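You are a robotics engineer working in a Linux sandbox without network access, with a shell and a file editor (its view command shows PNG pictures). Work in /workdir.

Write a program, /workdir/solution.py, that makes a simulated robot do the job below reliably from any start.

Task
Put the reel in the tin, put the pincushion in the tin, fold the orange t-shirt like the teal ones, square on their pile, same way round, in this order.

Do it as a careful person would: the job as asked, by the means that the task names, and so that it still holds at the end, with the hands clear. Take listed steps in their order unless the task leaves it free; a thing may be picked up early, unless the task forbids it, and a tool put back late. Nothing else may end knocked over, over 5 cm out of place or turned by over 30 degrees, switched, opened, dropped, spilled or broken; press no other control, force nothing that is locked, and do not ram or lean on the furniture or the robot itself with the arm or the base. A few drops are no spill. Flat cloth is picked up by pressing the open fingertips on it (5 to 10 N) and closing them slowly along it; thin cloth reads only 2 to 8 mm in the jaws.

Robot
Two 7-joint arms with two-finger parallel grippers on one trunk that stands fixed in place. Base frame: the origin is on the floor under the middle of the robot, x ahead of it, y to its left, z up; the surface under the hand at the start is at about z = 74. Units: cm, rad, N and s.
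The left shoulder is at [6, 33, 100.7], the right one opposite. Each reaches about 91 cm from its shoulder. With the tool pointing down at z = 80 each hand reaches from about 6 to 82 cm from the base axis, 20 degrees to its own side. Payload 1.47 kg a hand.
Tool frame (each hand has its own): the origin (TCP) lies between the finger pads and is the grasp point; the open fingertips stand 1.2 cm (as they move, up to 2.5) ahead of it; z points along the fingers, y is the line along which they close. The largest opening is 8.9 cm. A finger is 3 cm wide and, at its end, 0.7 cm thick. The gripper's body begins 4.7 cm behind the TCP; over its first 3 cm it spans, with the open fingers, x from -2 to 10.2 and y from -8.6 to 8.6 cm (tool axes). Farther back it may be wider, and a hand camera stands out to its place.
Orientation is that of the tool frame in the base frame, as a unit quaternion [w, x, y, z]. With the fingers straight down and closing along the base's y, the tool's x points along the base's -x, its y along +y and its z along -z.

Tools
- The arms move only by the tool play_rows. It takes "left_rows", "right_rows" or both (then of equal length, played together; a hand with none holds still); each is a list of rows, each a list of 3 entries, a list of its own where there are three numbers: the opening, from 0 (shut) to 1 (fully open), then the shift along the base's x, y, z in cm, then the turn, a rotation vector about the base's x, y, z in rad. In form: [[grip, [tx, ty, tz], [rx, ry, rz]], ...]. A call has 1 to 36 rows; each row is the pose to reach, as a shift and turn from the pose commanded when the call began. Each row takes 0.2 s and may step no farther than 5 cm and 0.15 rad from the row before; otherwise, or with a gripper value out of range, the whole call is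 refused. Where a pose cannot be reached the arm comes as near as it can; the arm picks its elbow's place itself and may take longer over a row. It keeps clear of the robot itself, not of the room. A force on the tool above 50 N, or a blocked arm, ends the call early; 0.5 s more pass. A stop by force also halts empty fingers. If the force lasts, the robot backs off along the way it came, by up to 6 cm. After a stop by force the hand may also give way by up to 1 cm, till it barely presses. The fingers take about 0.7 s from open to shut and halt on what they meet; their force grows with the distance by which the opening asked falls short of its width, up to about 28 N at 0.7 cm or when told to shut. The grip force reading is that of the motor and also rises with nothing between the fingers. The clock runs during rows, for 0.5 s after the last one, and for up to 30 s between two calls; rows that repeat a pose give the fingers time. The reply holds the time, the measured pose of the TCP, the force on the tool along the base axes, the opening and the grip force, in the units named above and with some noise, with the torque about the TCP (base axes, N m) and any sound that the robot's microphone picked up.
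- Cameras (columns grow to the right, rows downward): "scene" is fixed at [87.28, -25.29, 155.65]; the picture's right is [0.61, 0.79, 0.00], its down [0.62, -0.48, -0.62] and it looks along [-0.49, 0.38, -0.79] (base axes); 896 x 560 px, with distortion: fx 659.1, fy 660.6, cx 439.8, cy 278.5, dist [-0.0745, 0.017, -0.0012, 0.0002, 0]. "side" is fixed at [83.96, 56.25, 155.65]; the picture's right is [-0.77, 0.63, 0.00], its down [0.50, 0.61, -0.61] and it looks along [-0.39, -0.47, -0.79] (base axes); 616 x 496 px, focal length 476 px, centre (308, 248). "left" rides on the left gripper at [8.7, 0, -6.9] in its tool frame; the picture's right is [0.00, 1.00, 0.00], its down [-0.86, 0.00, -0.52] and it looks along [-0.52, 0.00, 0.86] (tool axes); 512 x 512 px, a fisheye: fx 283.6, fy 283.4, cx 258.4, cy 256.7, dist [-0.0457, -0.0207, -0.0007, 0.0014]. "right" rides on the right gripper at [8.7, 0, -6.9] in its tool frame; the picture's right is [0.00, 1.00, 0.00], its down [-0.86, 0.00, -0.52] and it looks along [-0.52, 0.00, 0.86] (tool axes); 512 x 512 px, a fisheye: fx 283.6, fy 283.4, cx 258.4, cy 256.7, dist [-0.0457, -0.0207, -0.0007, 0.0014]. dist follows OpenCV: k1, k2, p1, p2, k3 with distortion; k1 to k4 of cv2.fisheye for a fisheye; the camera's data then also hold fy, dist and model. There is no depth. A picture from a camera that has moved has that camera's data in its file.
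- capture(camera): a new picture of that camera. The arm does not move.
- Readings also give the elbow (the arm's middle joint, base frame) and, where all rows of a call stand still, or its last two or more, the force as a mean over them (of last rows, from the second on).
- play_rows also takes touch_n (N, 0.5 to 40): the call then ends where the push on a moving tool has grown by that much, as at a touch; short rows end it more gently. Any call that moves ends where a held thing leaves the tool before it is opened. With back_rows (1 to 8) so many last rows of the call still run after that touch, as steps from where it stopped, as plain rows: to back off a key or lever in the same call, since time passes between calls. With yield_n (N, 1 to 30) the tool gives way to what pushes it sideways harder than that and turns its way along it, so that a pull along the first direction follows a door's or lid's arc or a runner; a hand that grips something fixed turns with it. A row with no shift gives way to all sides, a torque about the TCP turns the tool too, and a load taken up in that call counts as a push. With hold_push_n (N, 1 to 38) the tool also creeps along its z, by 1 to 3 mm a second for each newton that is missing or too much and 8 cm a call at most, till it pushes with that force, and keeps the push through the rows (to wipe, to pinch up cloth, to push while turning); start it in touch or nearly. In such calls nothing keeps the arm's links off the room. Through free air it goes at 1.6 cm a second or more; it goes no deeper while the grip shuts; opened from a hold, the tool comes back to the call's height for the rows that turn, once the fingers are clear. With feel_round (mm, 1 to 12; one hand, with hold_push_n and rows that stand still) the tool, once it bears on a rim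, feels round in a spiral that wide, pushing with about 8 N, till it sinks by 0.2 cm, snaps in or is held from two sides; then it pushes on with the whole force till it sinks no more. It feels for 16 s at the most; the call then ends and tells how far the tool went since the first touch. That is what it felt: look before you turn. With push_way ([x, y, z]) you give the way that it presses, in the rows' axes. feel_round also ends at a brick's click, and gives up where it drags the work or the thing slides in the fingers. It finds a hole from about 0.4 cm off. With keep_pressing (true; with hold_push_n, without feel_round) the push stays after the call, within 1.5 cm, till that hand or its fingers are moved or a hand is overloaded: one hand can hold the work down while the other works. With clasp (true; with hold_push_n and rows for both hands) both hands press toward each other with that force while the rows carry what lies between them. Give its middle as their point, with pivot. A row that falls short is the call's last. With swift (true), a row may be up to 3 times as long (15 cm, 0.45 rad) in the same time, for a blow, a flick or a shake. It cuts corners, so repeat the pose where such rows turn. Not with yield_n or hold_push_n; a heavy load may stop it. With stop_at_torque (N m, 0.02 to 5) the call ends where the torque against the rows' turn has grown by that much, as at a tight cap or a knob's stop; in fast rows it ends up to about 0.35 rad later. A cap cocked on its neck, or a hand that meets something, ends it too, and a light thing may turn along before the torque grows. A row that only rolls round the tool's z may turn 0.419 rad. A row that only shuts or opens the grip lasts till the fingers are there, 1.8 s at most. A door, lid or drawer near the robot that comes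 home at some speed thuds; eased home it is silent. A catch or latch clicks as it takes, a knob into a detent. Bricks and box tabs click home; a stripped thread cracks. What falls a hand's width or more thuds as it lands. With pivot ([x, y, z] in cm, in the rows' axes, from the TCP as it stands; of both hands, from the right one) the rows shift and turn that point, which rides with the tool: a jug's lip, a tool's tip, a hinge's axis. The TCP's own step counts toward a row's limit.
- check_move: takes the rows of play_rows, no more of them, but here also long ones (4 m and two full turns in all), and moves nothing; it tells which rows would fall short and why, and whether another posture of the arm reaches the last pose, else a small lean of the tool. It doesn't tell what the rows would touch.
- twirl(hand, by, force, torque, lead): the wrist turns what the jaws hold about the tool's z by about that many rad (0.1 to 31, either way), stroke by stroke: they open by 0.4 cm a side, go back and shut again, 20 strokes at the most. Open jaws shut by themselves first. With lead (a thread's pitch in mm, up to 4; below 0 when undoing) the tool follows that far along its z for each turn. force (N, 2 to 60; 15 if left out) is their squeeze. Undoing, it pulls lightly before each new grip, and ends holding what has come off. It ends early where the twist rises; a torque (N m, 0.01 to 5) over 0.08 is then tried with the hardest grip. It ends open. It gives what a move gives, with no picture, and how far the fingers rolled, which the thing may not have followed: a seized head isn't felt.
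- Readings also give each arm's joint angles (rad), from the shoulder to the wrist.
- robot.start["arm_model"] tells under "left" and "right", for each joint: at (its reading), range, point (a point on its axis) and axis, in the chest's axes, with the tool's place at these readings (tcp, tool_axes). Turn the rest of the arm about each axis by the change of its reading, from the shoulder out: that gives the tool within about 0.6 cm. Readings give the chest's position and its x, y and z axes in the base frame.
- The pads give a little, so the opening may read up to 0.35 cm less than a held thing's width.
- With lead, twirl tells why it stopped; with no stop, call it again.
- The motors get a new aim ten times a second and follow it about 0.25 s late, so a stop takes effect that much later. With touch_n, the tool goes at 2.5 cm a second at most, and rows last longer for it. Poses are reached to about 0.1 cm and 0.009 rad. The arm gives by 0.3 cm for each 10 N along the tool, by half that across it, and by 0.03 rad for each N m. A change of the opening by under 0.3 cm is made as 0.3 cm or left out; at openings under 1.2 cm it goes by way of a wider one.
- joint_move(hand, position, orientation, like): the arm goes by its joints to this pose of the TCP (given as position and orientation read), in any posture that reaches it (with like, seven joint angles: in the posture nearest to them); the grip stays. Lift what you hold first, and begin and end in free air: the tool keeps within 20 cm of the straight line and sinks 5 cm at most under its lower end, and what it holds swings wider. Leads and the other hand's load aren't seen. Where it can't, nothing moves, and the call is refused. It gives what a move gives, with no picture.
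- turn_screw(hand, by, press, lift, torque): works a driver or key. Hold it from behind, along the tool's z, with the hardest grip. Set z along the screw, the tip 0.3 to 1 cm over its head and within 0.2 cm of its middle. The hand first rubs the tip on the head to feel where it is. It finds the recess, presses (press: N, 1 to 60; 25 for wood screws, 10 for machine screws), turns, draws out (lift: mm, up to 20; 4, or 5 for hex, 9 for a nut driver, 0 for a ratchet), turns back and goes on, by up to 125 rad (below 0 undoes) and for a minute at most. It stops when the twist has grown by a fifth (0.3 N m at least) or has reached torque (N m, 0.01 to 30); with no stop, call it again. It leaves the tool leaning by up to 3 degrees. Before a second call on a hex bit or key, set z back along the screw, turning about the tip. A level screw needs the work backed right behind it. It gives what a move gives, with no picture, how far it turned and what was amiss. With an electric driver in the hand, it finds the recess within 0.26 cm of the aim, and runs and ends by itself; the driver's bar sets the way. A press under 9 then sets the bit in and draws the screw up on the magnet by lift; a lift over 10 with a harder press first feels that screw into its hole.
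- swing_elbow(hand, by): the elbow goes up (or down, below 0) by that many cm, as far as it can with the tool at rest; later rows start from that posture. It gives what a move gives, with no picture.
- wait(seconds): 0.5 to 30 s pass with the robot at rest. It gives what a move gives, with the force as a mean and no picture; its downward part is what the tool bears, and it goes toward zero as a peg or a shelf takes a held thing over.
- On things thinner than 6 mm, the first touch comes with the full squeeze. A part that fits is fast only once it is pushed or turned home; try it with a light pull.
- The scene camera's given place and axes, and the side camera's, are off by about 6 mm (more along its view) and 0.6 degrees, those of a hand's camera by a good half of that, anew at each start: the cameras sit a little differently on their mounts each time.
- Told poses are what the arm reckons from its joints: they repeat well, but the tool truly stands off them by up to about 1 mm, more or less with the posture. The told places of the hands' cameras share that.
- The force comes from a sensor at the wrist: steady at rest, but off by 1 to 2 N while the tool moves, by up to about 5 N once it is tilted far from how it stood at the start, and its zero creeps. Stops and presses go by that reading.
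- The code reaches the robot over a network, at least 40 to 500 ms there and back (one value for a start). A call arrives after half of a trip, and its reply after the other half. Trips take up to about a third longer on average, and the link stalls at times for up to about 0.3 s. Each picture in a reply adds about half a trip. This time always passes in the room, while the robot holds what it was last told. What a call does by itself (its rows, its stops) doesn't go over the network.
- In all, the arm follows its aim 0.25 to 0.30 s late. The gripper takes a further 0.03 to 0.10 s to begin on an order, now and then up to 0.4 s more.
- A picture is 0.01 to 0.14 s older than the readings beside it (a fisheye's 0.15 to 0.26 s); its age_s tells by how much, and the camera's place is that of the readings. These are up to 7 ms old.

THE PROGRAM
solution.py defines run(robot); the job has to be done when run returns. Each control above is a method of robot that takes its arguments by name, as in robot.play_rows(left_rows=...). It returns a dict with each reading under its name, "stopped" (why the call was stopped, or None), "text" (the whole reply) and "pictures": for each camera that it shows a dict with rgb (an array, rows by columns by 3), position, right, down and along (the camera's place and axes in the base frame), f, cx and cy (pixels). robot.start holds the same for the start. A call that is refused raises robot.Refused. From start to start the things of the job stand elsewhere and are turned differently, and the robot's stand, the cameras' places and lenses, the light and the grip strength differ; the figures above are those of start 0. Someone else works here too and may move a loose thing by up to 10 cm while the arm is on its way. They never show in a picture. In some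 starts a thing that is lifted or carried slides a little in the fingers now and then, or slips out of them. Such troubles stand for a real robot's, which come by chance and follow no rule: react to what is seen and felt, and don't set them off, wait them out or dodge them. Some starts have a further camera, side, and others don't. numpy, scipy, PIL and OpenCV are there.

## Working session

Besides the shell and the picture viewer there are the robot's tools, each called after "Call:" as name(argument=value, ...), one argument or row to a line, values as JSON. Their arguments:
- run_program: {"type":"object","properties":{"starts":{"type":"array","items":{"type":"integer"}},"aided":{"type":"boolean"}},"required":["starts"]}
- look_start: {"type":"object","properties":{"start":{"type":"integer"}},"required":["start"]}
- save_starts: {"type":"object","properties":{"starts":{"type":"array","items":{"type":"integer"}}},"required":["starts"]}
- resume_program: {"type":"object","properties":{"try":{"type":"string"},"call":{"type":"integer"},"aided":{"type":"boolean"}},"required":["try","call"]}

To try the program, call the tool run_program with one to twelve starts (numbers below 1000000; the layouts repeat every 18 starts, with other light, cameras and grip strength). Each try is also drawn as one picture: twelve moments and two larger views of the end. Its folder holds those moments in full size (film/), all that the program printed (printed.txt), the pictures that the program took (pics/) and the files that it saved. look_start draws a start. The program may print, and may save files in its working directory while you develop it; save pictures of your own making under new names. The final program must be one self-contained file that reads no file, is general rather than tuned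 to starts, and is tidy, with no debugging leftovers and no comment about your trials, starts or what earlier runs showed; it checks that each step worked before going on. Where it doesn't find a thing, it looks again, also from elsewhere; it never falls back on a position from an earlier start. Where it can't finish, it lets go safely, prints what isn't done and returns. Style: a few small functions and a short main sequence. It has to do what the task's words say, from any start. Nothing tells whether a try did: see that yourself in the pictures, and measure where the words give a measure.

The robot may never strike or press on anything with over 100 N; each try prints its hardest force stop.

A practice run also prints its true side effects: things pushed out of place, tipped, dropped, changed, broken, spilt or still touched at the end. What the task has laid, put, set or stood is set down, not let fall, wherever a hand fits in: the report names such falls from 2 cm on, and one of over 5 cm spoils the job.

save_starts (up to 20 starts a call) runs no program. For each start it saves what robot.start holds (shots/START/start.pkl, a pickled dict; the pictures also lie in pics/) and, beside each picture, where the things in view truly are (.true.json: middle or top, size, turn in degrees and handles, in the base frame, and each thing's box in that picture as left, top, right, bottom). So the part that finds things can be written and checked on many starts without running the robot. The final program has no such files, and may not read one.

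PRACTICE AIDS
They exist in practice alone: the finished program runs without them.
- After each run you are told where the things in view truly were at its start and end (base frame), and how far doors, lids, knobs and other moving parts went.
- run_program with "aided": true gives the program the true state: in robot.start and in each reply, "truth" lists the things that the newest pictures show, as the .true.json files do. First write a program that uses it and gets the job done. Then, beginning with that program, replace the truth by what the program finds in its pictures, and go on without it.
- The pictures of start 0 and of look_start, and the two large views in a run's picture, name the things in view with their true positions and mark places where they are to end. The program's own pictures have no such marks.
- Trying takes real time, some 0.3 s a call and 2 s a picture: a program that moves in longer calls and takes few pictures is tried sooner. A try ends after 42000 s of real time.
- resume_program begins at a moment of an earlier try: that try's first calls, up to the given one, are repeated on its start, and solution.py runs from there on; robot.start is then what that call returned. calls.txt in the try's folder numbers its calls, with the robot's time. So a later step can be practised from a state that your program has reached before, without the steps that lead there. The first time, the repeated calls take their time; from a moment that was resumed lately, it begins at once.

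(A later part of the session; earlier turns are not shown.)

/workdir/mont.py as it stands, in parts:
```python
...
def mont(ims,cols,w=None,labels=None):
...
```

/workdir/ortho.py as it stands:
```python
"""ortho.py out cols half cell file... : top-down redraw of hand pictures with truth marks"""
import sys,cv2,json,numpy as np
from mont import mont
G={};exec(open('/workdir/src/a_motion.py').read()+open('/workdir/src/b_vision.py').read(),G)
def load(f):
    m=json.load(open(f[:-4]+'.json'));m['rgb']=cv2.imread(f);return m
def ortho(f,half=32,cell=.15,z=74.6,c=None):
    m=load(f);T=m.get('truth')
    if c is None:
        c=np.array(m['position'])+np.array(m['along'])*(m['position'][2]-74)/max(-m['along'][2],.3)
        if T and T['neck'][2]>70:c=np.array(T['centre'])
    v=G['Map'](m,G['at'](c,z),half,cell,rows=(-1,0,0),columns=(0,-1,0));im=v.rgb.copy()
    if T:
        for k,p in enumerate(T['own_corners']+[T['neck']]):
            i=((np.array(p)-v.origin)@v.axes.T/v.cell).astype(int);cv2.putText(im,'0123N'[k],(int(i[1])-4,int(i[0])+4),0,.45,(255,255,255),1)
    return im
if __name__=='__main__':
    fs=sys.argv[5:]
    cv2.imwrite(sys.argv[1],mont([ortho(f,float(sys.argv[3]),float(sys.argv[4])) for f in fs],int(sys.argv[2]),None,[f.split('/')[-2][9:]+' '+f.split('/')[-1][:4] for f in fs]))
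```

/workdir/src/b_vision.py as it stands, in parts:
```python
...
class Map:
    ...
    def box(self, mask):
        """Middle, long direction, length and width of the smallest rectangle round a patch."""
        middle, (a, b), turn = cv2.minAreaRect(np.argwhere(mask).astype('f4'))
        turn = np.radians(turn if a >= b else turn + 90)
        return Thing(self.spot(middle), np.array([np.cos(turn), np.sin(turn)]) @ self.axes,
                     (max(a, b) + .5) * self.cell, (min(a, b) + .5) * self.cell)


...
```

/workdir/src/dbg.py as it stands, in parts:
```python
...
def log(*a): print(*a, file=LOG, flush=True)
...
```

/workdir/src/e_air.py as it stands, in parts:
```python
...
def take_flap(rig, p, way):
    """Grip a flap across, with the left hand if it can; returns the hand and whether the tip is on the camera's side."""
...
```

View /workdir/view/a.png

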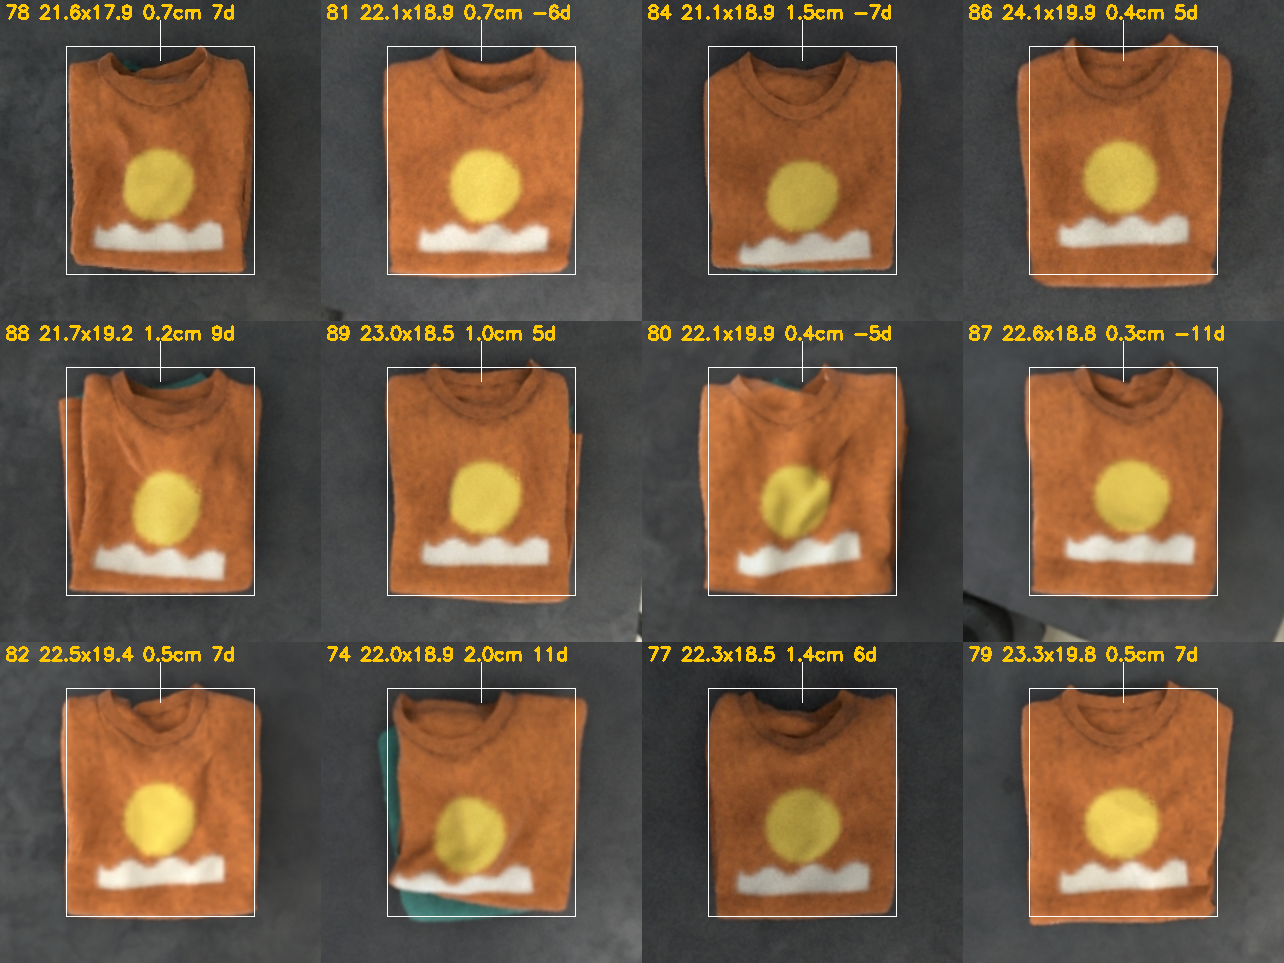

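```bash
cd /workdir; cat > seq3.py <<'E'
"""seq3.py out run starts... : unaided stages: flat, first strip, last strip, bundle, on pile, home"""
import sys,glob,json,cv2,re
from ortho import *
out,run=sys.argv[1:3];ims=[];labs=[]
for s in sys.argv[3:]:
    fs=sorted(glob.glob(f'runs/{run}_start{s}/c*_*t.png'));M={f:json.load(open(f[:-4]+'.json')) for f in fs}
    w=lambda p:[f for f in fs if re.search(p,' '.join(M[f]['who']))]
    flat=w('lay_out')[-1:];strip=w('see_strip');b=w('see_bundle');e=w('see_folded.*look')
    for f,half,z in [(x,27,74.6) for x in flat+strip[:1]+strip[-1:]]+[(x,17,75.3) for x in b[:1]]+[(x,17,79.3) for x in b[-1:]+e[-1:]]:
        m=load(f);m['rgb']=m['rgb'][...,::-1].copy();v=G['Map'](m,G['at'](m['position'],z),55,.4);k=G['see_shirt'](v,v.seen)
        ims.append(ortho(f,half,half/110,z,v.box(k).middle));labs.append(s+' '+f.split('/')[-1][:4])
cv2.imwrite(out,mont(ims,6,None,labs))
E
python3 seq3.py view/a.png 023 74 88 80 89; grep '^M' runs/023_start74/log.txt | cut -c1-180 | tail -48; grep -n -i -B3 -A3 'stop' runs/023_start80/log.txt | cut -c1-330 | grep -v 'touch' | tail -30
```

```text
M flap ('right', -1) [60.1,-51.6,75.0] o 0.47 S3 
M flap ('left', -1) [46.6,-30.0,75.0] o 0.4 S3 
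M tip [61.5,6.8,87.7] S2,h1 
M other True 0.37 0.25
M hem t158 31.9
M grip True [0.25, 0.31]
M flat t187 True (s41.9 d25.6 a-87) None
M grip True [0.47]
M side [30.5,-21.6] [30.5,0.7]
M grip True [0.25]
M side [30.0,19.0] [30.0,1.9]
M strip t212 (s39.6 d24.1 a-88) [15.2,13.4,10.3,9.5,9.4] [14.9,12.7,8.1,8.9,8.7] L [40.3,41.6,40.3] 
M grip True [0.47]
M side [6.0,-16.1] [3.0,-3.0]
M grip True [0.28]
M side [5.6,13.4] [3.0,3.8]
M strip t236 (s42.0 d24.6 a-89) [6.5,7.7,9.4,9.4,9.5] [7.9,8.3,8.7,9.0,8.9] L [42.3,43.6,42.3] 
M press 0.5 [-0.3,0.2,4.3]
M slide (s10.0 d25.3 a-89) (s12.2 d20.4 a-102) ()
M strip t249 (s42.6 d26.5 a-101) [6.6,8.0,9.6,9.4,9.2] [8.1,8.3,8.6,9.1,9.0] L [41.6,43.0,41.6] 
M press 0.7 [-1.2,0.0,4.9]
M slide (s30.8 d24.3 a-101) (s31.8 d25.2 a-103) ()
M strip t262 (s43.4 d27.8 a-102) [6.8,8.2,9.5,9.3,9.3] [8.0,8.4,8.8,9.1,9.0] L [41.9,43.2,42.0] 
M grip True [0.47, 0.37]
M  leg True [0.43, 0.37]
M  leg True [0.43, 0.37]
M  leg True [0.43, 0.37]
M  leg True [0.43, 0.37]
M across 22.0 (s15.9 d21.8 a78)
M unwind t286
M unwound t293 ['[0.1,-0.5,0.0,2.3,0.0,0.9,-0.0]', '[0.1,-0.5,-0.0,2.3,-0.0,0.9,0.0]']
M see t294 orange 1.2 (s16.8 d22.2 a76) [20.7,17.9] ends [11.2,10.8] [9.2,8.5,9.2] [9.2,8.9,8.0]  None
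M press 0.8 [-0.1,0.1,4.5]
M slide (s16.8 d22.2 a76) (s20.5 d13.9 a74) (0.5,)
M see t307 orange 1.2 (s20.4 d14.1 a74) [21.0,17.9] ends [11.3,10.9] [9.0,8.4,9.3] [9.1,9.0,8.3]  None
M see t311 teal 4.2 (s-23.2 d37.2 a-31) [21.4,17.7] ends [11.2,11.1] [8.6,9.2,9.4] [8.8,9.0,9.3] [] 
M press -0.6 [-2.1,1.4,6.6]
M slide (s-23.2 d37.2 a-31) (s-8.5 d13.1 a53) (4.2, 7)
M see t327 teal 4.2 (s-7.8 d14.4 a51) [21.6,17.9] ends [11.3,11.3] [8.7,9.3,9.6] [8.6,9.1,9.5] [] 
M see t330 orange 1.2 (s20.5 d14.1 a74) [21.2,17.9] ends [11.3,11.0] [9.1,8.4,9.1] [9.2,9.1,8.3]  None
M grip True [1.08, 0.65]
M see t355 orange 5.4 (s-7.8 d15.0 a44) [20.6,18.1] ends [11.1,10.6] [8.7,9.0,9.8] [8.9,9.0,8.8] [] None
M misfit 0.7 [0.1,-0.7] [-0.2,-0.3]
M see t356 teal+orange 5.2 (s-7.9 d14.8 a45) [21.6,18.0] ends [11.4,11.1] [8.8,8.9,9.7] [8.8,9.1,9.1] [] None
M press 0.2 [-0.9,-0.7,11.3]
M slide (s-7.9 d14.8 a45) (s-23.2 d37.2 a-25) (4.9, 12)
M see t371 teal+orange 5.2 (s-21.5 d36.8 a-19) [22.0,18.9] ends [11.9,11.0] [8.2,9.8,10.4] [8.8,9.5,10.2] [] None
M tin slid
316-#178 play_ 2 ['slide:887', 'slide_to:909'] t=324.6 r=4985 R[76.2,-2.3,85.6] F[0.6,0.0,0.6] o=8.88 e=-26 q=[0.2,1.0,0.5,1.0,-0.5,0.9,0.2]
317:   TEXT ['stops so far: 1, the hardest at 50 N']
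318-M slide (s-17.6 d22.7 a16) (s-2.7 d29.9 a29) (4.9, 12)
319-#179 play_ 5 ['look_at_cloth:816', 'see_folded:829'] t=327.2 r=4989 R[67.6,-6.0,105.4] F[0.3,0.1,0.2] o=8.88 e=-29 q=[0.1,0.6,0.6,1.1,-0.4,1.3,0.2]
320:   TEXT ['stops so far: 1, the hardest at 50 N']
321-#180 pic c180_right ['look_at_cloth:816', 'see_folded:829'] 
322-M see t327 teal+orange 5.2 (s-3.6 d29.8 a28) [22.1,19.9] ends [11.6,11.7] [9.7,10.3,10.3] [9.4,9.9,10.3] [] None
323-#181 play_ 11 ['find:609', 'return_tin:996'] t=330.9 r=4996 L[53.7,54.8,96.0] F[0.6,-0.5,0.5] o=8.88 e=34 q=[0.3,0.1,-0.7,2.0,0.1,0.9,-0.1] R[37.1,-44.0,119.9] F[0.4,0.1,0.5] o=8.88 e=-28 q=[-0.6,-0.4,0.2,1.8,0.1,1.8,-0.1]
324:   TEXT ['stops so far: 1, the hardest at 50 N']
325-#182 pic c182_left ['find:609', 'return_tin:996'] 
326-#183 play_ 1 ['find:609', 'put_in_tin:704'] t=331.8 r=4998 L[53.7,54.6,96.0] F[0.6,-0.3,0.5] o=8.88 e=34 q=[0.3,0.1,-0.7,2.0,0.1,0.9,-0.1]
327:   TEXT ['stops so far: 1, the hardest at 50 N']
328-#184 pic c184_left ['find:609', 'put_in_tin:704'] 
329-#185 play_ 1 ['find:609', 'put_in_tin:705'] t=332.8 r=5002 L[50.7,54.2,96.0] F[0.6,-0.1,0.5] o=8.88 e=35 q=[0.3,-0.0,-0.7,2.1,-0.0,0.9,0.0]
330:   TEXT ['stops so far: 1, the hardest at 50 N']
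331-#186 pic c186_left ['find:609', 'put_in_tin:705'] 
332-#187 play_ 1 ['find:609', 'put_in_tin:704'] t=334.5 r=5005 L[53.6,54.8,96.0] F[0.4,-0.4,0.6] o=8.88 e=34 q=[0.3,0.1,-0.7,2.0,0.1,0.9,-0.1]
333:   TEXT ['stops so far: 1, the hardest at 50 N']
334-#188 pic c188_left ['find:609', 'put_in_tin:704'] 
335-#189 play_ 1 ['find:609', 'put_in_tin:705'] t=335.6 r=5008 L[56.8,55.0,95.9] F[0.6,-0.4,0.2] o=8.88 e=34 q=[0.2,0.2,-0.7,1.9,0.2,1.0,-0.1]
336:   TEXT ['stops so far: 1, the hardest at 50 N']
337-#190 pic c190_left ['find:609', 'put_in_tin:705'] 
338-M unwind t336
339-#191 joint 0 ['unwind:263', '_unw:1618'] t=338.1 r=5013 L[48.1,27.1,107.9] F[0.7,-0.3,0.4] o=8.88 e=34 q=[0.1,-0.5,0.0,2.3,0.0,0.9,0.0]
340:   TEXT ['stops so far: 1, the hardest at 50 N']
341-#192 joint 0 ['unwind:263', '_unw:1618'] t=340.6 r=5017 R[48.0,-27.0,108.0] F[0.3,0.0,0.5] o=8.88 e=-34 q=[0.1,-0.5,0.0,2.3,-0.0,0.9,0.0]
342:   TEXT ['stops so far: 1, the hardest at 50 N']
343-M unwound t341 ['[0.1,-0.5,0.0,2.3,0.0,0.9,0.0]', '[0.1,-0.5,0.0,2.3,-0.0,0.9,0.0]']
344-#193 play_ 5 ['run:1554', 'run:1643'] t=342.2 r=5020 L[36.9,36.0,120.0] F[0.6,-0.5,-0.2] o=8.88 e=34 q=[0.0,-0.5,-0.1,1.8,-0.0,1.8,0.0] R[37.0,-44.0,120.1] F[0.4,0.1,0.2] o=8.88 e=-33 q=[-0.1,-0.4,-0.2,1.8,-0.1,1.8,0.1]
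345:   TEXT ['stops so far: 1, the hardest at 50 N']
```

View /workdir/view/a.png

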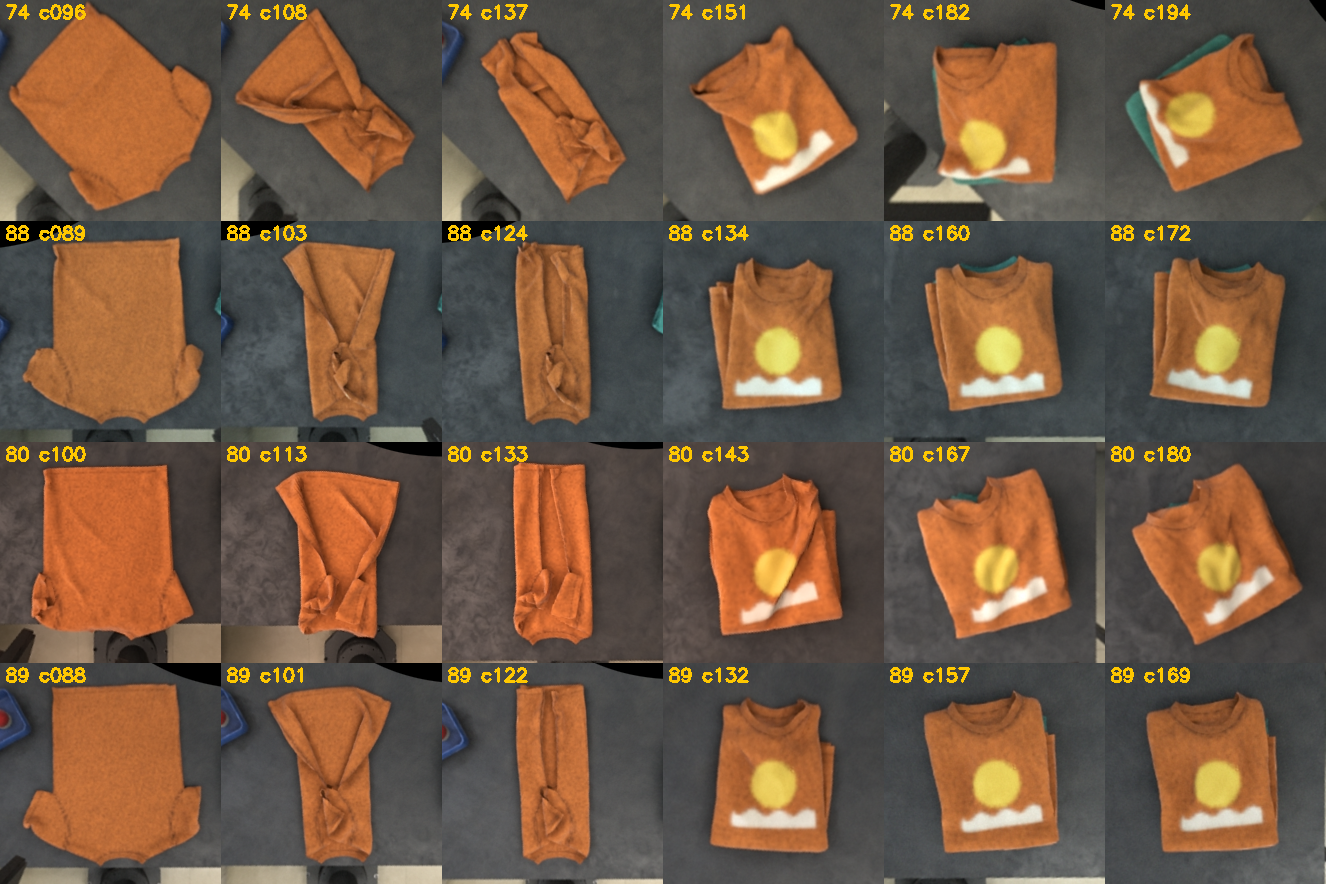

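```bash
cd /workdir; n=$(grep -n -m1 'hardest' runs/023_start80/log.txt | cut -d: -f1); sed -n "$((n-7)),$((n+8))p" runs/023_start80/log.txt | cut -c1-420; for s in 78 81 84 86 88 89 80 87 82 77 79 74; do echo "== $s"; grep '^M' runs/023_start$s/log.txt | grep -E 'M flat|M side|M strip|M across' | cut -c1-130;  grep -m1 'orange 1.2' runs/023_start$s/log.txt | cut -c1-130; done
```

```text
M lanes t87 (s12.6 d46.0 a-180) (s12.6 d46.0 a-180) 6.5
#71 play_ 9 ['find:609', 'make_room:983'] t=90.0 r=274 L[53.6,54.7,96.0] F[0.0,-0.1,0.0] o=8.88 e=36 q=[-0.2,0.1,-0.3,2.0,0.0,0.9,-0.0] R[37.1,-44.0,119.8] F[0.0,-0.2,0.1] o=8.88 e=-33 q=[-0.1,-0.4,-0.1,1.8,-0.1,1.8,0.1]
#72 pic c072_left ['find:609', 'make_room:983'] 
#73 play_ 8 ['find:609', 'find_flap:1055'] t=93.1 r=283 L[69.6,23.4,105.9] F[0.3,-0.3,-0.2] o=8.88 e=30 q=[0.1,0.5,0.0,1.1,-0.0,1.4,0.0]
#74 pic c074_left ['find:609', 'find_flap:1055'] 
#75 play_ 8 ['take_flap:1078', 'take_sleeve:1102'] t=96.2 r=291 L[88.1,17.7,82.6] F[0.3,-0.1,0.0] o=5.6 e=30 q=[0.1,1.2,0.2,0.9,0.1,0.4,-0.4]
#76 play_ 4 ['take_flap:1079', 'take_sleeve:1102'] t=97.7 r=317 L[88.0,17.8,76.7] F[0.1,-0.3,1.1] o=5.6 e=30 q=[0.1,1.3,0.2,0.8,0.1,0.4,-0.4]
   TEXT ['stops so far: 1, the hardest at 50 N', 'stopped in row 3 (left hand): the force on the tool passed its limit at 50 N (the readings are from after the stop); the commanded pose is now the measured one']
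M flap ('left', 1) [87.7,17.9,75.0] o 5.6 S3 
#77 play_ 5 ['let_go:1038', 'take_sleeve:1104'] t=100.0 r=360 L[88.0,17.8,85.6] F[0.3,-0.1,0.1] o=5.6 e=30 q=[0.1,1.1,0.2,0.9,0.1,0.5,-0.4]
   TEXT ['stops so far: 1, the hardest at 50 N']
#78 play_ 7 ['find:609', 'find_flap:1055'] t=102.1 r=364 L[69.3,22.9,106.0] F[-0.3,-0.3,0.5] o=5.6 e=30 q=[0.1,0.5,0.0,1.2,-0.0,1.4,0.0]
   TEXT ['stops so far: 1, the hardest at 50 N']
#79 pic c079_left ['find:609', 'find_flap:1055'] 
#80 play_ 8 ['take_flap:1078', 'take_sleeve:1102'] t=105.5 r=373 L[88.1,17.8,82.7] F[0.3,-0.1,0.0] o=5.6 e=30 q=[0.1,1.2,0.2,0.9,0.1,0.5,-0.3]
   TEXT ['stops so far: 1, the hardest at 50 N']
== 78
M flat t155 True (s-4.6 d45.9 a-179) None
M side [30.0,-21.6] [30.0,0.7]
M side [30.0,22.2] [30.0,-1.3]
M strip t184 (s-4.6 d45.1 a176) [12.2,12.3,8.5,8.6,8.9] [13.3,11.8,9.5,8.9,8.7] L [42.5,41.6,42.4] 
M side [5.6,-14.4] [3.0,-3.0]
M side [8.0,13.2] [3.0,4.0]
M strip t215 (s-4.3 d47.0 a177) [8.0,8.6,8.8,8.7,8.6] [8.3,7.9,8.6,8.8,8.8] L [42.5,41.8,42.3] 
M strip t227 (s-4.4 d49.0 a179) [8.0,8.5,9.0,8.6,8.5] [8.5,7.9,8.7,8.7,8.9] L [42.5,41.8,42.4] 
M across 14.7 (s-3.9 d28.2 a-1)
M see t252 orange 1.2 (s-3.8 d30.0 a-6) [21.6,17.6] ends [10.9,11.5] [9.1,8.9,8.5] [8.9,9.1,9.1]  None
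== 81
M flat t182 True (s-7.5 d46.0 a180) None
M side [30.0,-22.5] [30.0,1.6]
M side [32.0,23.2] [32.0,-2.3]
M strip t214 (s-7.5 d45.7 a179) [13.7,12.8,9.3,9.3,9.3] [13.0,12.2,9.2,8.7,8.8] L [43.6,42.2,42.7] 
M side [6.7,-14.1] [3.0,-3.1]
M side [5.9,14.1] [3.0,3.1]
M strip t245 (s-3.8 d47.0 a-174) [5.9,8.6,9.6,9.4,9.3] [8.0,8.7,9.0,8.9,9.2] L [43.9,42.5,43.0] 
M side [2.5,-11.4] [2.5,-5.0]
M strip t266 (s-5.8 d47.5 a-177) [5.8,8.3,9.2,9.2,9.3] [7.0,8.4,9.0,8.9,9.0] L [43.8,42.5,43.1] 
M strip t279 (s-6.0 d49.2 a-179) [6.5,8.3,9.2,9.3,9.4] [7.3,8.7,9.1,8.9,9.0] L [43.8,42.6,43.1] 
M across 16.0 (s-6.5 d27.1 a1)
M see t306 orange 1.2 (s-5.9 d28.1 a-5) [22.1,18.3] ends [11.4,11.9] [9.2,9.6,8.6] [9.5,9.5,8.6]  None
== 84
M flat t178 True (s2.4 d45.8 a-179) None
M side [32.0,-22.5] [32.0,1.6]
M side [32.5,25.0] [32.5,-4.1]
M strip t212 (s2.3 d45.7 a-180) [13.3,12.7,9.2,9.4,9.4] [13.9,12.3,9.4,9.2,9.0] L [43.8,42.6,43.2] 
M side [6.1,-14.7] [3.0,-3.0]
M side [6.1,14.3] [3.0,3.0]
M strip t251 (s6.1 d46.9 a-173) [7.0,8.4,9.4,9.5,9.3] [8.1,8.4,8.7,9.0,9.5] L [43.8,42.7,43.5] 
M side [2.4,-11.4] [2.4,-5.0]
M strip t267 (s2.4 d47.6 a-179) [6.7,7.8,9.0,9.2,9.1] [6.5,7.4,8.8,9.4,9.5] L [43.3,42.6,43.7] 
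M strip t282 (s1.9 d48.7 a180) [6.8,8.1,8.9,9.2,9.0] [7.0,7.7,8.7,9.2,9.6] L [43.4,42.6,43.4] 
M across 13.8 (s2.0 d28.7 a-0)
M see t314 orange 1.2 (s2.7 d28.7 a-2) [21.2,18.7] ends [10.7,11.3] [9.5,9.6,9.0] [9.9,9.3,8.6]  None
== 86
M flat t208 True (s7.8 d46.0 a-179) None
M side [31.0,-23.9] [31.0,3.0]
M side [32.5,25.1] [32.5,-4.2]
M strip t246 (s7.7 d45.6 a-180) [13.1,13.0,9.3,9.3,9.4] [13.3,12.0,9.2,9.1,9.0] L [43.3,42.2,42.7] 
M side [6.2,-14.5] [3.0,-3.0]
M side [6.0,14.3] [3.0,3.0]
M strip t285 (s8.4 d46.3 a-178) [7.4,8.3,9.1,9.3,9.2] [8.2,8.5,9.0,9.2,9.3] L [43.5,42.7,43.4] 
M strip t301 (s8.6 d49.3 a-179) [7.7,8.5,9.1,9.2,9.2] [8.1,8.5,9.0,9.0,9.2] L [43.6,42.8,43.3] 
M across 17.2 (s8.2 d26.1 a1)
M see t335 orange 1.2 (s8.6 d28.1 a2) [23.9,17.9] ends [11.9,13.1] [9.6,9.0,8.5] [9.0,8.8,8.5]  None
== 88
M flat t162 True (s-5.6 d46.1 a-179) None
M side [31.5,-24.0] [31.5,3.1]
M side [30.0,20.3] [30.0,0.6]
M strip t193 (s-5.7 d45.2 a-179) [13.4,11.8,9.6,8.5,8.5] [13.2,10.4,8.9,8.5,8.1] L [42.6,42.3,43.3] 
M side [6.3,-13.3] [3.0,-3.9]
M side [6.0,13.2] [3.0,4.0]
M strip t222 (s-5.3 d46.8 a-178) [7.8,8.1,8.6,8.9,8.6] [8.2,8.7,8.7,8.4,8.0] L [43.5,42.9,43.9] 
M strip t235 (s-5.1 d49.3 a-179) [7.9,8.7,8.6,8.8,8.8] [8.5,9.1,8.9,8.4,8.0] L [43.6,42.9,43.9] 
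M across 14.9 (s-5.5 d28.3 a1)
M see t260 orange 1.2 (s-5.1 d28.7 a4) [21.9,18.6] ends [11.2,12.1] [9.1,9.5,9.8] [9.5,9.1,9.4]  None
== 89
M flat t179 True (s6.0 d46.0 a-178) None
M side [32.0,-23.8] [32.0,2.9]
M side [30.0,20.2] [30.0,0.7]
M strip t214 (s6.3 d45.0 a-178) [12.1,13.0,8.7,8.7,8.8] [15.0,12.4,8.7,8.1,7.8] L [43.1,41.6,42.0] 
M side [6.2,-15.4] [3.0,-3.0]
M side [7.3,14.0] [3.0,3.2]
M strip t252 (s5.9 d46.0 a-178) [7.9,8.4,8.7,8.5,8.6] [8.5,8.8,8.8,8.1,8.2] L [43.6,42.4,42.8] 
M strip t265 (s6.1 d48.9 a-179) [8.0,8.4,8.7,8.7,8.7] [8.6,9.0,8.8,8.2,8.1] L [43.6,42.2,42.5] 
M across 16.1 (s5.8 d26.7 a1)
M see t294 orange 1.2 (s5.0 d28.7 a-2) [22.8,17.6] ends [11.4,12.2] [9.4,8.8,8.2] [8.7,9.2,7.0]  None
== 80
M flat t166 True (s12.8 d39.6 a-179) None
M side [30.0,-18.9] [30.0,-2.0]
M side [35.5,20.8] [35.5,0.1]
M strip t197 (s11.9 d38.6 a178) [14.6,13.8,10.4,9.7,10.1] [14.0,12.6,9.6,8.9,9.1] L [40.6,38.8,40.0] 
M side [6.7,-14.3] [3.0,-3.0]
M side [6.3,15.4] [3.0,3.0]
M strip t222 (s12.0 d40.0 a178) [8.2,8.8,9.4,9.7,9.9] [9.3,9.5,9.0,8.7,9.4] L [42.4,40.8,41.2] 
M strip t235 (s12.1 d49.5 a-179) [8.7,9.1,9.5,9.6,9.6] [8.9,9.3,9.2,9.0,9.6] L [43.8,42.7,43.5] 
M across 22.0 (s11.6 d21.4 a1)
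M see t263 orange 1.2 (s10.8 d21.8 a7) [22.3,19.1] ends [11.4,12.2] [9.6,9.9,9.4] [9.5,9.7,8.7]  None
== 87
M flat t195 True (s9.8 d40.7 a-179) None
M side [30.0,-19.3] [30.0,-1.6]
M side [33.5,19.7] [33.5,1.2]
M strip t229 (s9.0 d39.4 a177) [14.6,13.2,9.1,9.1,9.0] [14.0,12.5,9.2,8.8,8.7] L [42.1,40.2,41.2] 
M side [5.9,-14.3] [3.0,-3.0]
M side [7.1,14.9] [3.0,3.0]
M strip t256 (s10.2 d40.7 a178) [7.5,8.4,9.2,9.2,9.1] [9.1,9.0,8.8,8.6,8.7] L [43.5,41.6,41.9] 
M strip t271 (s10.1 d49.0 a-180) [7.8,8.5,9.4,9.0,9.0] [8.8,9.1,8.8,8.6,8.7] L [44.1,42.4,42.5] 
M across 22.0 (s10.0 d20.9 a0)
M see t300 orange 1.2 (s9.7 d21.0 a-2) [22.9,17.8] ends [11.4,12.2] [9.5,8.9,8.3] [9.6,9.1,8.3]  None
== 82
M flat t184 True (s7.2 d41.5 a-178) None
M side [32.0,-23.6] [32.0,2.7]
M side [33.0,19.4] [33.0,1.5]
M strip t220 (s6.4 d40.3 a179) [13.7,12.1,9.7,9.2,9.2] [14.9,12.5,9.5,8.6,8.0] L [42.8,40.2,41.2] 
M side [4.8,-14.0] [3.0,-3.2]
M side [5.8,14.3] [3.0,3.0]
M strip t257 (s9.4 d41.3 a-175) [5.7,8.0,9.5,9.4,9.1] [8.6,8.9,9.0,8.6,8.3] L [43.5,41.6,41.8] 
M strip t273 (s10.0 d49.0 a-178) [6.3,7.9,9.3,9.3,9.0] [8.0,8.7,8.9,8.6,8.4] L [43.6,42.4,42.9] 
M across 22.0 (s9.0 d20.9 a2)
M see t305 orange 1.2 (s8.4 d21.5 a4) [22.5,18.0] ends [11.0,12.3] [9.7,8.9,8.2] [10.2,9.2,7.9]  None
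== 77
M flat t185 True (s11.6 d40.2 a-179) None
M side [31.5,-19.9] [31.5,-1.0]
M side [33.5,19.7] [33.5,1.2]
M strip t220 (s10.9 d38.9 a177) [13.8,12.4,9.8,9.0,8.9] [13.4,11.8,9.3,8.8,8.4] L [41.5,39.8,40.4] 
M side [5.8,-13.6] [3.0,-3.6]
M side [6.3,14.2] [3.0,3.0]
M strip t246 (s11.5 d40.5 a178) [7.0,7.9,8.6,9.2,9.2] [8.6,8.5,8.7,8.5,8.2] L [43.1,41.8,41.7] 
M strip t262 (s11.3 d49.2 a-179) [7.7,8.3,9.2,8.8,8.9] [8.3,8.5,8.6,8.6,8.5] L [44.1,43.0,44.1] 
M across 22.0 (s10.9 d21.1 a1)
M see t292 orange 1.2 (s10.7 d20.8 a4) [22.9,17.7] ends [11.6,12.0] [9.1,9.0,8.9] [9.2,9.1,8.5]  None
== 79
M flat t164 True (s-0.4 d45.8 a-178) None
M side [31.0,-23.9] [31.0,3.0]
M side [32.5,22.9] [32.5,-2.0]
M strip t197 (s-2.7 d45.6 a177) [11.5,11.0,7.7,8.6,9.2] [12.8,12.2,10.5,9.5,8.7] L [43.8,42.9,43.6] 
M side [7.1,14.2] [3.0,3.0]
M strip t212 (s2.1 d46.9 a-175) [8.9,9.3,9.5,9.4,9.1] [9.5,9.6,9.0,8.7,8.7] L [44.0,43.1,43.8] 
M side [1.6,-11.9] [1.6,-5.0]
M strip t232 (s-2.3 d47.2 a177) [7.9,8.6,9.0,9.0,9.1] [7.3,8.6,9.3,9.1,8.8] L [43.6,42.8,43.7] 
M strip t246 (s-2.4 d49.2 a178) [8.2,8.8,9.0,9.1,9.1] [8.1,8.8,9.1,9.0,9.0] L [43.8,43.0,44.0] 
M across 14.4 (s-1.6 d28.7 a-2)
M see t271 orange 1.2 (s-1.9 d30.3 a2) [23.0,18.3] ends [11.5,12.4] [10.0,9.1,8.4] [9.0,9.0,8.7]  None
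== 74
M flat t187 True (s41.9 d25.6 a-87) None
M side [30.5,-21.6] [30.5,0.7]
M side [30.0,19.0] [30.0,1.9]
M strip t212 (s39.6 d24.1 a-88) [15.2,13.4,10.3,9.5,9.4] [14.9,12.7,8.1,8.9,8.7] L [40.3,41.6,40.3] 
M side [6.0,-16.1] [3.0,-3.0]
M side [5.6,13.4] [3.0,3.8]
M strip t236 (s42.0 d24.6 a-89) [6.5,7.7,9.4,9.4,9.5] [7.9,8.3,8.7,9.0,8.9] L [42.3,43.6,42.3] 
M strip t249 (s42.6 d26.5 a-101) [6.6,8.0,9.6,9.4,9.2] [8.1,8.3,8.6,9.1,9.0] L [41.6,43.0,41.6] 
M strip t262 (s43.4 d27.8 a-102) [6.8,8.2,9.5,9.3,9.3] [8.0,8.4,8.8,9.1,9.0] L [41.9,43.2,42.0] 
M across 22.0 (s15.9 d21.8 a78)
M see t294 orange 1.2 (s16.8 d22.2 a76) [20.7,17.9] ends [11.2,10.8] [9.2,8.5,9.2] [9.2,8.9,8.0]  None
```

```bash
cd /workdir; sed -n '/^#81 /,/^#83 /p' runs/023_start80/log.txt | cut -c1-260; python3 - <<'E'
import glob,re,collections,numpy as np
M=collections.defaultdict(list)
for d in sorted(glob.glob('runs/019_start*')+glob.glob('runs/023_start*')):
    for l in open(d+'/log.txt'):
        if not l.startswith('#') or 'play_' not in l: continue
        who=re.search(r"\['(\w+):\d+', '(\w+)",l); 
        if not who: continue
        for h,P,F in re.findall(r' ([LR])(\[[^\]]*\]) F(\[[^\]]*\])',l):
            M[who.group(1)+'/'+who.group(2)].append((round(np.linalg.norm(eval(F))),d[-2:],h,eval(P)))
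for k,v in M.items():
    v.sort(reverse=True)
    if v[0][0]>14: print(k,len(v),[(a,b,c) for a,b,c,_ in v[:10]], v[0][3])
E
```

```text
#81 play_ 4 ['take_flap:1079', 'take_sleeve:1102'] t=108.9 r=479 L[88.0,17.7,76.9] F[0.0,-1.7,5.7] o=0.48 e=30 q=[0.1,1.3,0.2,0.8,0.1,0.4,-0.4]
   TEXT ['stops so far: 1, the hardest at 50 N']
M flap ('left', 1) [87.6,18.0,75.0] o 0.48 S3 
#82 play_ 28 ['take_other_sleeve:1150', 'open_by_sleeves:1170'] t=115.9 r=788 L[59.0,17.2,130.4] F[0.1,-0.2,-0.3] o=0.44 e=30 q=[0.4,0.2,-0.2,1.0,0.1,1.6,2.3] R[49.3,-3.8,92.1] F[0.2,-0.1,-0.4] o=8.88 e=-27 q=[0.8,0.1,-0.2,2.7,-0.0,-0.7,0.1]
   TEXT ['stops so far: 1, the hardest at 50 N']
#83 play_ 2 ['lowest_tip:1135', 'take_other_sleeve:1155'] t=116.8 r=829 R[51.1,-4.1,92.0] F[0.0,-0.2,-0.4] o=8.88 e=-26 q=[0.7,0.3,-0.2,2.6,-0.3,-0.9,0.2]
```

```bash
cd /workdir
for d in runs/017_start*; do echo "== $d"; grep -E '^M  stage|^M across' $d/log.txt | cut -c1-170; done | head -70; grep -n "stage" old/src017/dbg.py | head
```

```text
== runs/017_start18
M  stage 0 [-43.1,0.0] [[-3.9,2.7],[-5.2,-1.0],[-32.8,-0.5],[-36.2,-5.0],[-44.6,-0.7]] z78.1 [0.2,-0.1]
M  stage 1 [-21.6,0.0] [[-3.9,2.6],[-5.2,-1.0],[-16.7,-5.2],[-21.9,-4.8],[-23.3,-0.7]] z93.2 [0.1,-0.4]
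M  stage 2 [-9.5,0.0] [[-3.9,2.6],[-5.1,-1.0],[-9.2,-2.6],[-12.7,-5.0],[-11.1,-0.7]] z87.8 [-0.1,-0.7]
M  stage 3 [0.0,0.0] [[-0.6,1.9],[-2.1,-0.2],[-5.6,-2.3],[-5.9,-4.8],[-1.5,-0.5]] z78.8 [0.3,-0.5]
M across 14.6 (s0.3 d28.8 a4)
M  stage 4 [[-0.7,2.0],[-2.1,-0.2],[-5.6,-2.3],[-6.0,-4.9],[3.0,0.4]] z78.3
== runs/017_start19
M  stage 0 [-42.0,0.0] [[-5.0,0.2],[-3.7,0.2],[-33.2,-0.3],[-34.5,-4.4],[-42.8,-0.2]] z78.4 [0.0,-0.1]
M  stage 1 [-21.0,0.0] [[-5.0,0.2],[-3.7,0.1],[-17.8,-6.6],[-20.1,-0.8],[-21.7,-0.3]] z93.1 [-0.2,-0.5]
M  stage 2 [-9.2,-0.0] [[-5.0,0.2],[-3.7,0.1],[-12.0,-4.2],[-15.0,0.4],[-10.1,-0.3]] z87.5 [-0.1,-0.2]
M  stage 3 [0.0,0.0] [[-1.5,-0.3],[-0.3,-0.6],[-8.2,-4.1],[-10.2,1.2],[-0.9,-0.3]] z78.8 [0.5,-0.1]
M across 15.0 (s-0.7 d28.4 a-1)
M  stage 4 [[-1.6,-0.4],[-0.3,-0.7],[-8.4,-4.1],[-10.4,1.1],[3.1,-1.4]] z78.4
== runs/017_start20
M  stage 0 [-42.6,0.0] [[-4.5,2.9],[-6.8,-1.6],[-37.0,-1.6],[-36.4,-4.8],[-43.6,0.8]] z78.2 [0.2,-0.5]
M  stage 1 [-21.3,0.0] [[-4.5,2.9],[-6.8,-1.6],[-17.3,-5.6],[-20.8,-4.6],[-22.6,0.7]] z93.6 [0.1,-1.0]
M  stage 2 [-9.4,-0.0] [[-4.5,2.9],[-6.8,-1.6],[-5.9,-4.1],[-10.7,-4.7],[-10.7,0.7]] z88.8 [0.3,-1.0]
M  stage 3 [0.0,0.0] [[-1.9,2.6],[-3.3,-0.8],[-1.0,-3.2],[-4.9,-4.9],[-1.1,0.6]] z80.0 [0.2,-0.7]
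M across 22.0 (s20.7 d21.8 a76)
M  stage 4 [[-1.9,2.7],[-3.3,-0.6],[-1.0,-3.3],[-5.1,-4.9],[4.4,0.8]] z78.0
== runs/017_start21
M  stage 0 [-42.6,-0.0] [[-3.9,3.6],[-4.4,0.3],[-36.7,5.1],[-35.3,-4.2],[-43.4,0.5]] z77.6 [-0.2,0.2]
M  stage 1 [-21.3,0.0] [[-3.9,3.6],[-4.4,0.3],[-16.8,-7.6],[-21.4,-3.3],[-22.0,0.7]] z92.9 [-0.5,0.1]
M  stage 2 [-9.4,-0.0] [[-3.9,3.6],[-4.4,0.3],[-15.5,-7.7],[-14.9,-3.2],[-10.1,0.7]] z87.4 [-0.4,0.1]
M  stage 3 [0.0,0.0] [[-1.2,3.6],[-1.4,0.5],[-11.4,-8.1],[-9.8,-3.0],[-0.7,0.6]] z79.1 [-0.1,0.1]
M across 20.5 (s13.3 d23.1 a2)
M  stage 4 [[-1.2,3.6],[-1.5,0.4],[-11.4,-8.1],[-10.0,-3.0],[2.1,-0.1]] z77.9
== runs/017_start22
M  stage 0 [-42.5,0.0] [[-3.0,-0.4],[-4.8,-6.2],[-35.7,-4.9],[-34.5,1.3],[-43.2,2.3]] z77.8 [1.2,-0.2]
M  stage 1 [-21.3,0.0] [[-3.0,-0.4],[-4.8,-6.2],[-17.4,-7.2],[-23.0,4.1],[-21.9,2.1]] z93.1 [1.2,-0.3]
M  stage 2 [-9.4,-0.0] [[-3.0,-0.4],[-4.8,-6.2],[-9.4,-4.5],[-22.2,4.3],[-9.8,2.1]] z87.4 [1.2,-0.3]
M  stage 3 [0.0,0.0] [[-0.4,-0.3],[-2.3,-6.3],[-5.5,-4.3],[-17.7,2.9],[-0.3,1.9]] z80.0 [1.3,-0.1]
M across 22.0 (s22.6 d17.7 a77)
M  stage 4 [[-0.7,-0.3],[-2.7,-6.4],[-5.8,-4.3],[-18.2,3.0],[0.5,1.9]] z79.5
== runs/017_start23
M  stage 0 [-41.8,0.0] [[-4.3,4.3],[-6.0,-0.5],[-34.8,-5.3],[-34.5,-2.3],[-42.4,-1.0]] z78.0 [0.6,-0.3]
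M  stage 1 [-20.9,-0.0] [[-4.3,4.3],[-6.0,-0.5],[-21.5,-7.0],[-17.6,-2.2],[-21.4,-1.0]] z93.1 [0.2,-0.4]
M  stage 2 [-9.2,0.0] [[-4.3,4.3],[-5.7,-0.7],[-17.2,-8.5],[-10.3,-2.0],[-9.7,-1.0]] z87.8 [0.2,-0.3]
M  stage 3 [0.0,0.0] [[-1.1,3.5],[-2.5,-1.2],[-13.9,-8.3],[-6.4,-1.5],[-0.7,-1.0]] z78.8 [0.5,-0.4]
M across 22.0 (s10.1 d21.8 a1)
M  stage 4 [[-1.2,3.5],[-2.5,-1.3],[-14.0,-8.2],[-6.5,-1.5],[3.1,-1.6]] z78.3
== runs/017_start24
M  stage 0 [-42.3,-0.0] [[-3.9,11.8],[-3.8,-6.2],[-34.6,5.6],[-35.1,-3.5],[-42.7,1.4]] z77.7 [-0.1,0.2]
M  stage 1 [-21.2,-0.0] [[-3.6,11.8],[-3.8,-6.2],[-14.3,-1.4],[-17.6,2.2],[-21.4,1.3]] z95.5 [0.0,-0.1]
M  stage 2 [-9.3,0.0] [[-3.6,11.8],[-3.8,-6.2],[-9.7,-1.1],[-16.9,3.2],[-9.6,1.3]] z89.6 [0.0,0.4]
M  stage 3 [0.0,0.0] [[-0.5,11.5],[-2.1,-6.7],[-7.7,-1.1],[-13.2,3.3],[-0.4,1.3]] z79.6 [-0.1,1.0]
M across 16.1 (s-3.3 d29.1 a7)
M  stage 4 [[-0.5,11.5],[-2.1,-6.8],[-7.7,-1.1],[-13.1,3.3],[2.9,1.0]] z79.5
== runs/017_start25
M  stage 0 [-43.2,0.0] [[-5.0,0.9],[-7.5,0.5],[-34.8,3.2],[-36.4,-1.8],[-43.6,-2.2]] z78.7 [0.0,0.3]
M  stage 1 [-21.6,0.0] [[-5.0,0.9],[-7.4,0.5],[-18.7,-7.9],[-21.4,-0.8],[-21.8,-2.3]] z94.1 [0.1,0.1]
M  stage 2 [-9.5,-0.0] [[-5.0,0.8],[-7.5,0.3],[-17.1,-8.2],[-10.7,-0.7],[-9.7,-2.2]] z88.5 [0.1,0.2]
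M  stage 3 [0.0,0.0] [[-1.5,-0.2],[-4.4,-0.7],[-15.0,-7.6],[-6.9,-1.0],[-0.7,-2.4]] z79.7 [-0.2,0.0]
M across 14.8 (s3.1 d28.2 a-1)
M  stage 4 [[-1.7,-0.3],[-4.4,-0.8],[-15.1,-7.5],[-6.9,-1.0],[2.0,-3.0]] z79.6
== runs/017_start27
M across 13.5 None
M  stage 0 [-43.3,-0.0] [[-3.7,11.1],[-4.8,-6.3],[-36.8,4.1],[-34.5,-4.6],[-44.5,0.4]] z78.0 [-0.3,0.3]
M  stage 1 [-21.6,-0.0] [[-3.7,11.2],[-4.8,-6.3],[-20.1,0.7],[-24.1,9.8],[-22.7,0.5]] z97.5 [0.0,0.3]
M  stage 2 [-9.5,-0.0] [[-3.7,11.2],[-4.8,-6.3],[-8.5,1.2],[-16.1,9.7],[-10.6,0.5]] z89.9 [-0.5,0.4]
M  stage 3 [0.0,0.0] [[-2.7,12.0],[-2.2,-5.9],[-5.9,1.8],[-15.1,8.8],[-1.2,0.4]] z79.9 [0.2,0.6]
M across 14.1 (s-3.9 d30.0 a8)
M  stage 4 [[-2.7,12.0],[-2.3,-5.9],[-5.9,1.8],[-15.1,8.8],[2.8,1.0]] z79.9
== runs/017_start29
M  stage 0 [-41.5,0.0] [[-3.6,1.2],[-2.9,-8.9],[-33.7,0.9],[-34.2,2.7],[-42.6,-0.2]] z77.9 [0.5,0.2]
M  stage 1 [-20.7,-0.0] [[-3.6,1.2],[-2.9,-8.9],[-15.0,-3.7],[-18.8,6.5],[-22.0,-0.4]] z93.3 [0.1,-0.2]
M  stage 2 [-9.1,0.0] [[-3.6,1.2],[-2.9,-8.9],[-8.6,-3.6],[-8.5,5.0],[-10.3,-0.4]] z87.7 [0.2,0.0]
M  stage 3 [0.0,0.0] [[-1.7,1.3],[-0.9,-8.7],[-6.4,-2.9],[-5.5,4.1],[-1.2,-0.5]] z78.8 [0.3,0.2]
M across 22.0 (s17.3 d22.2 a75)
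62:        r = _carry(self, part, step); S['rig'].picture('left' if k % 2 else 'right'); log('M  stage', k, r1(end.local(part[-1][0].origin)), tr(end), r1([S['rig'].force(h)[2] for h in HANDS]))
83:    if 'end' in S and lift < 3: log('M  stage', 4, tr(S.pop('end')))
```

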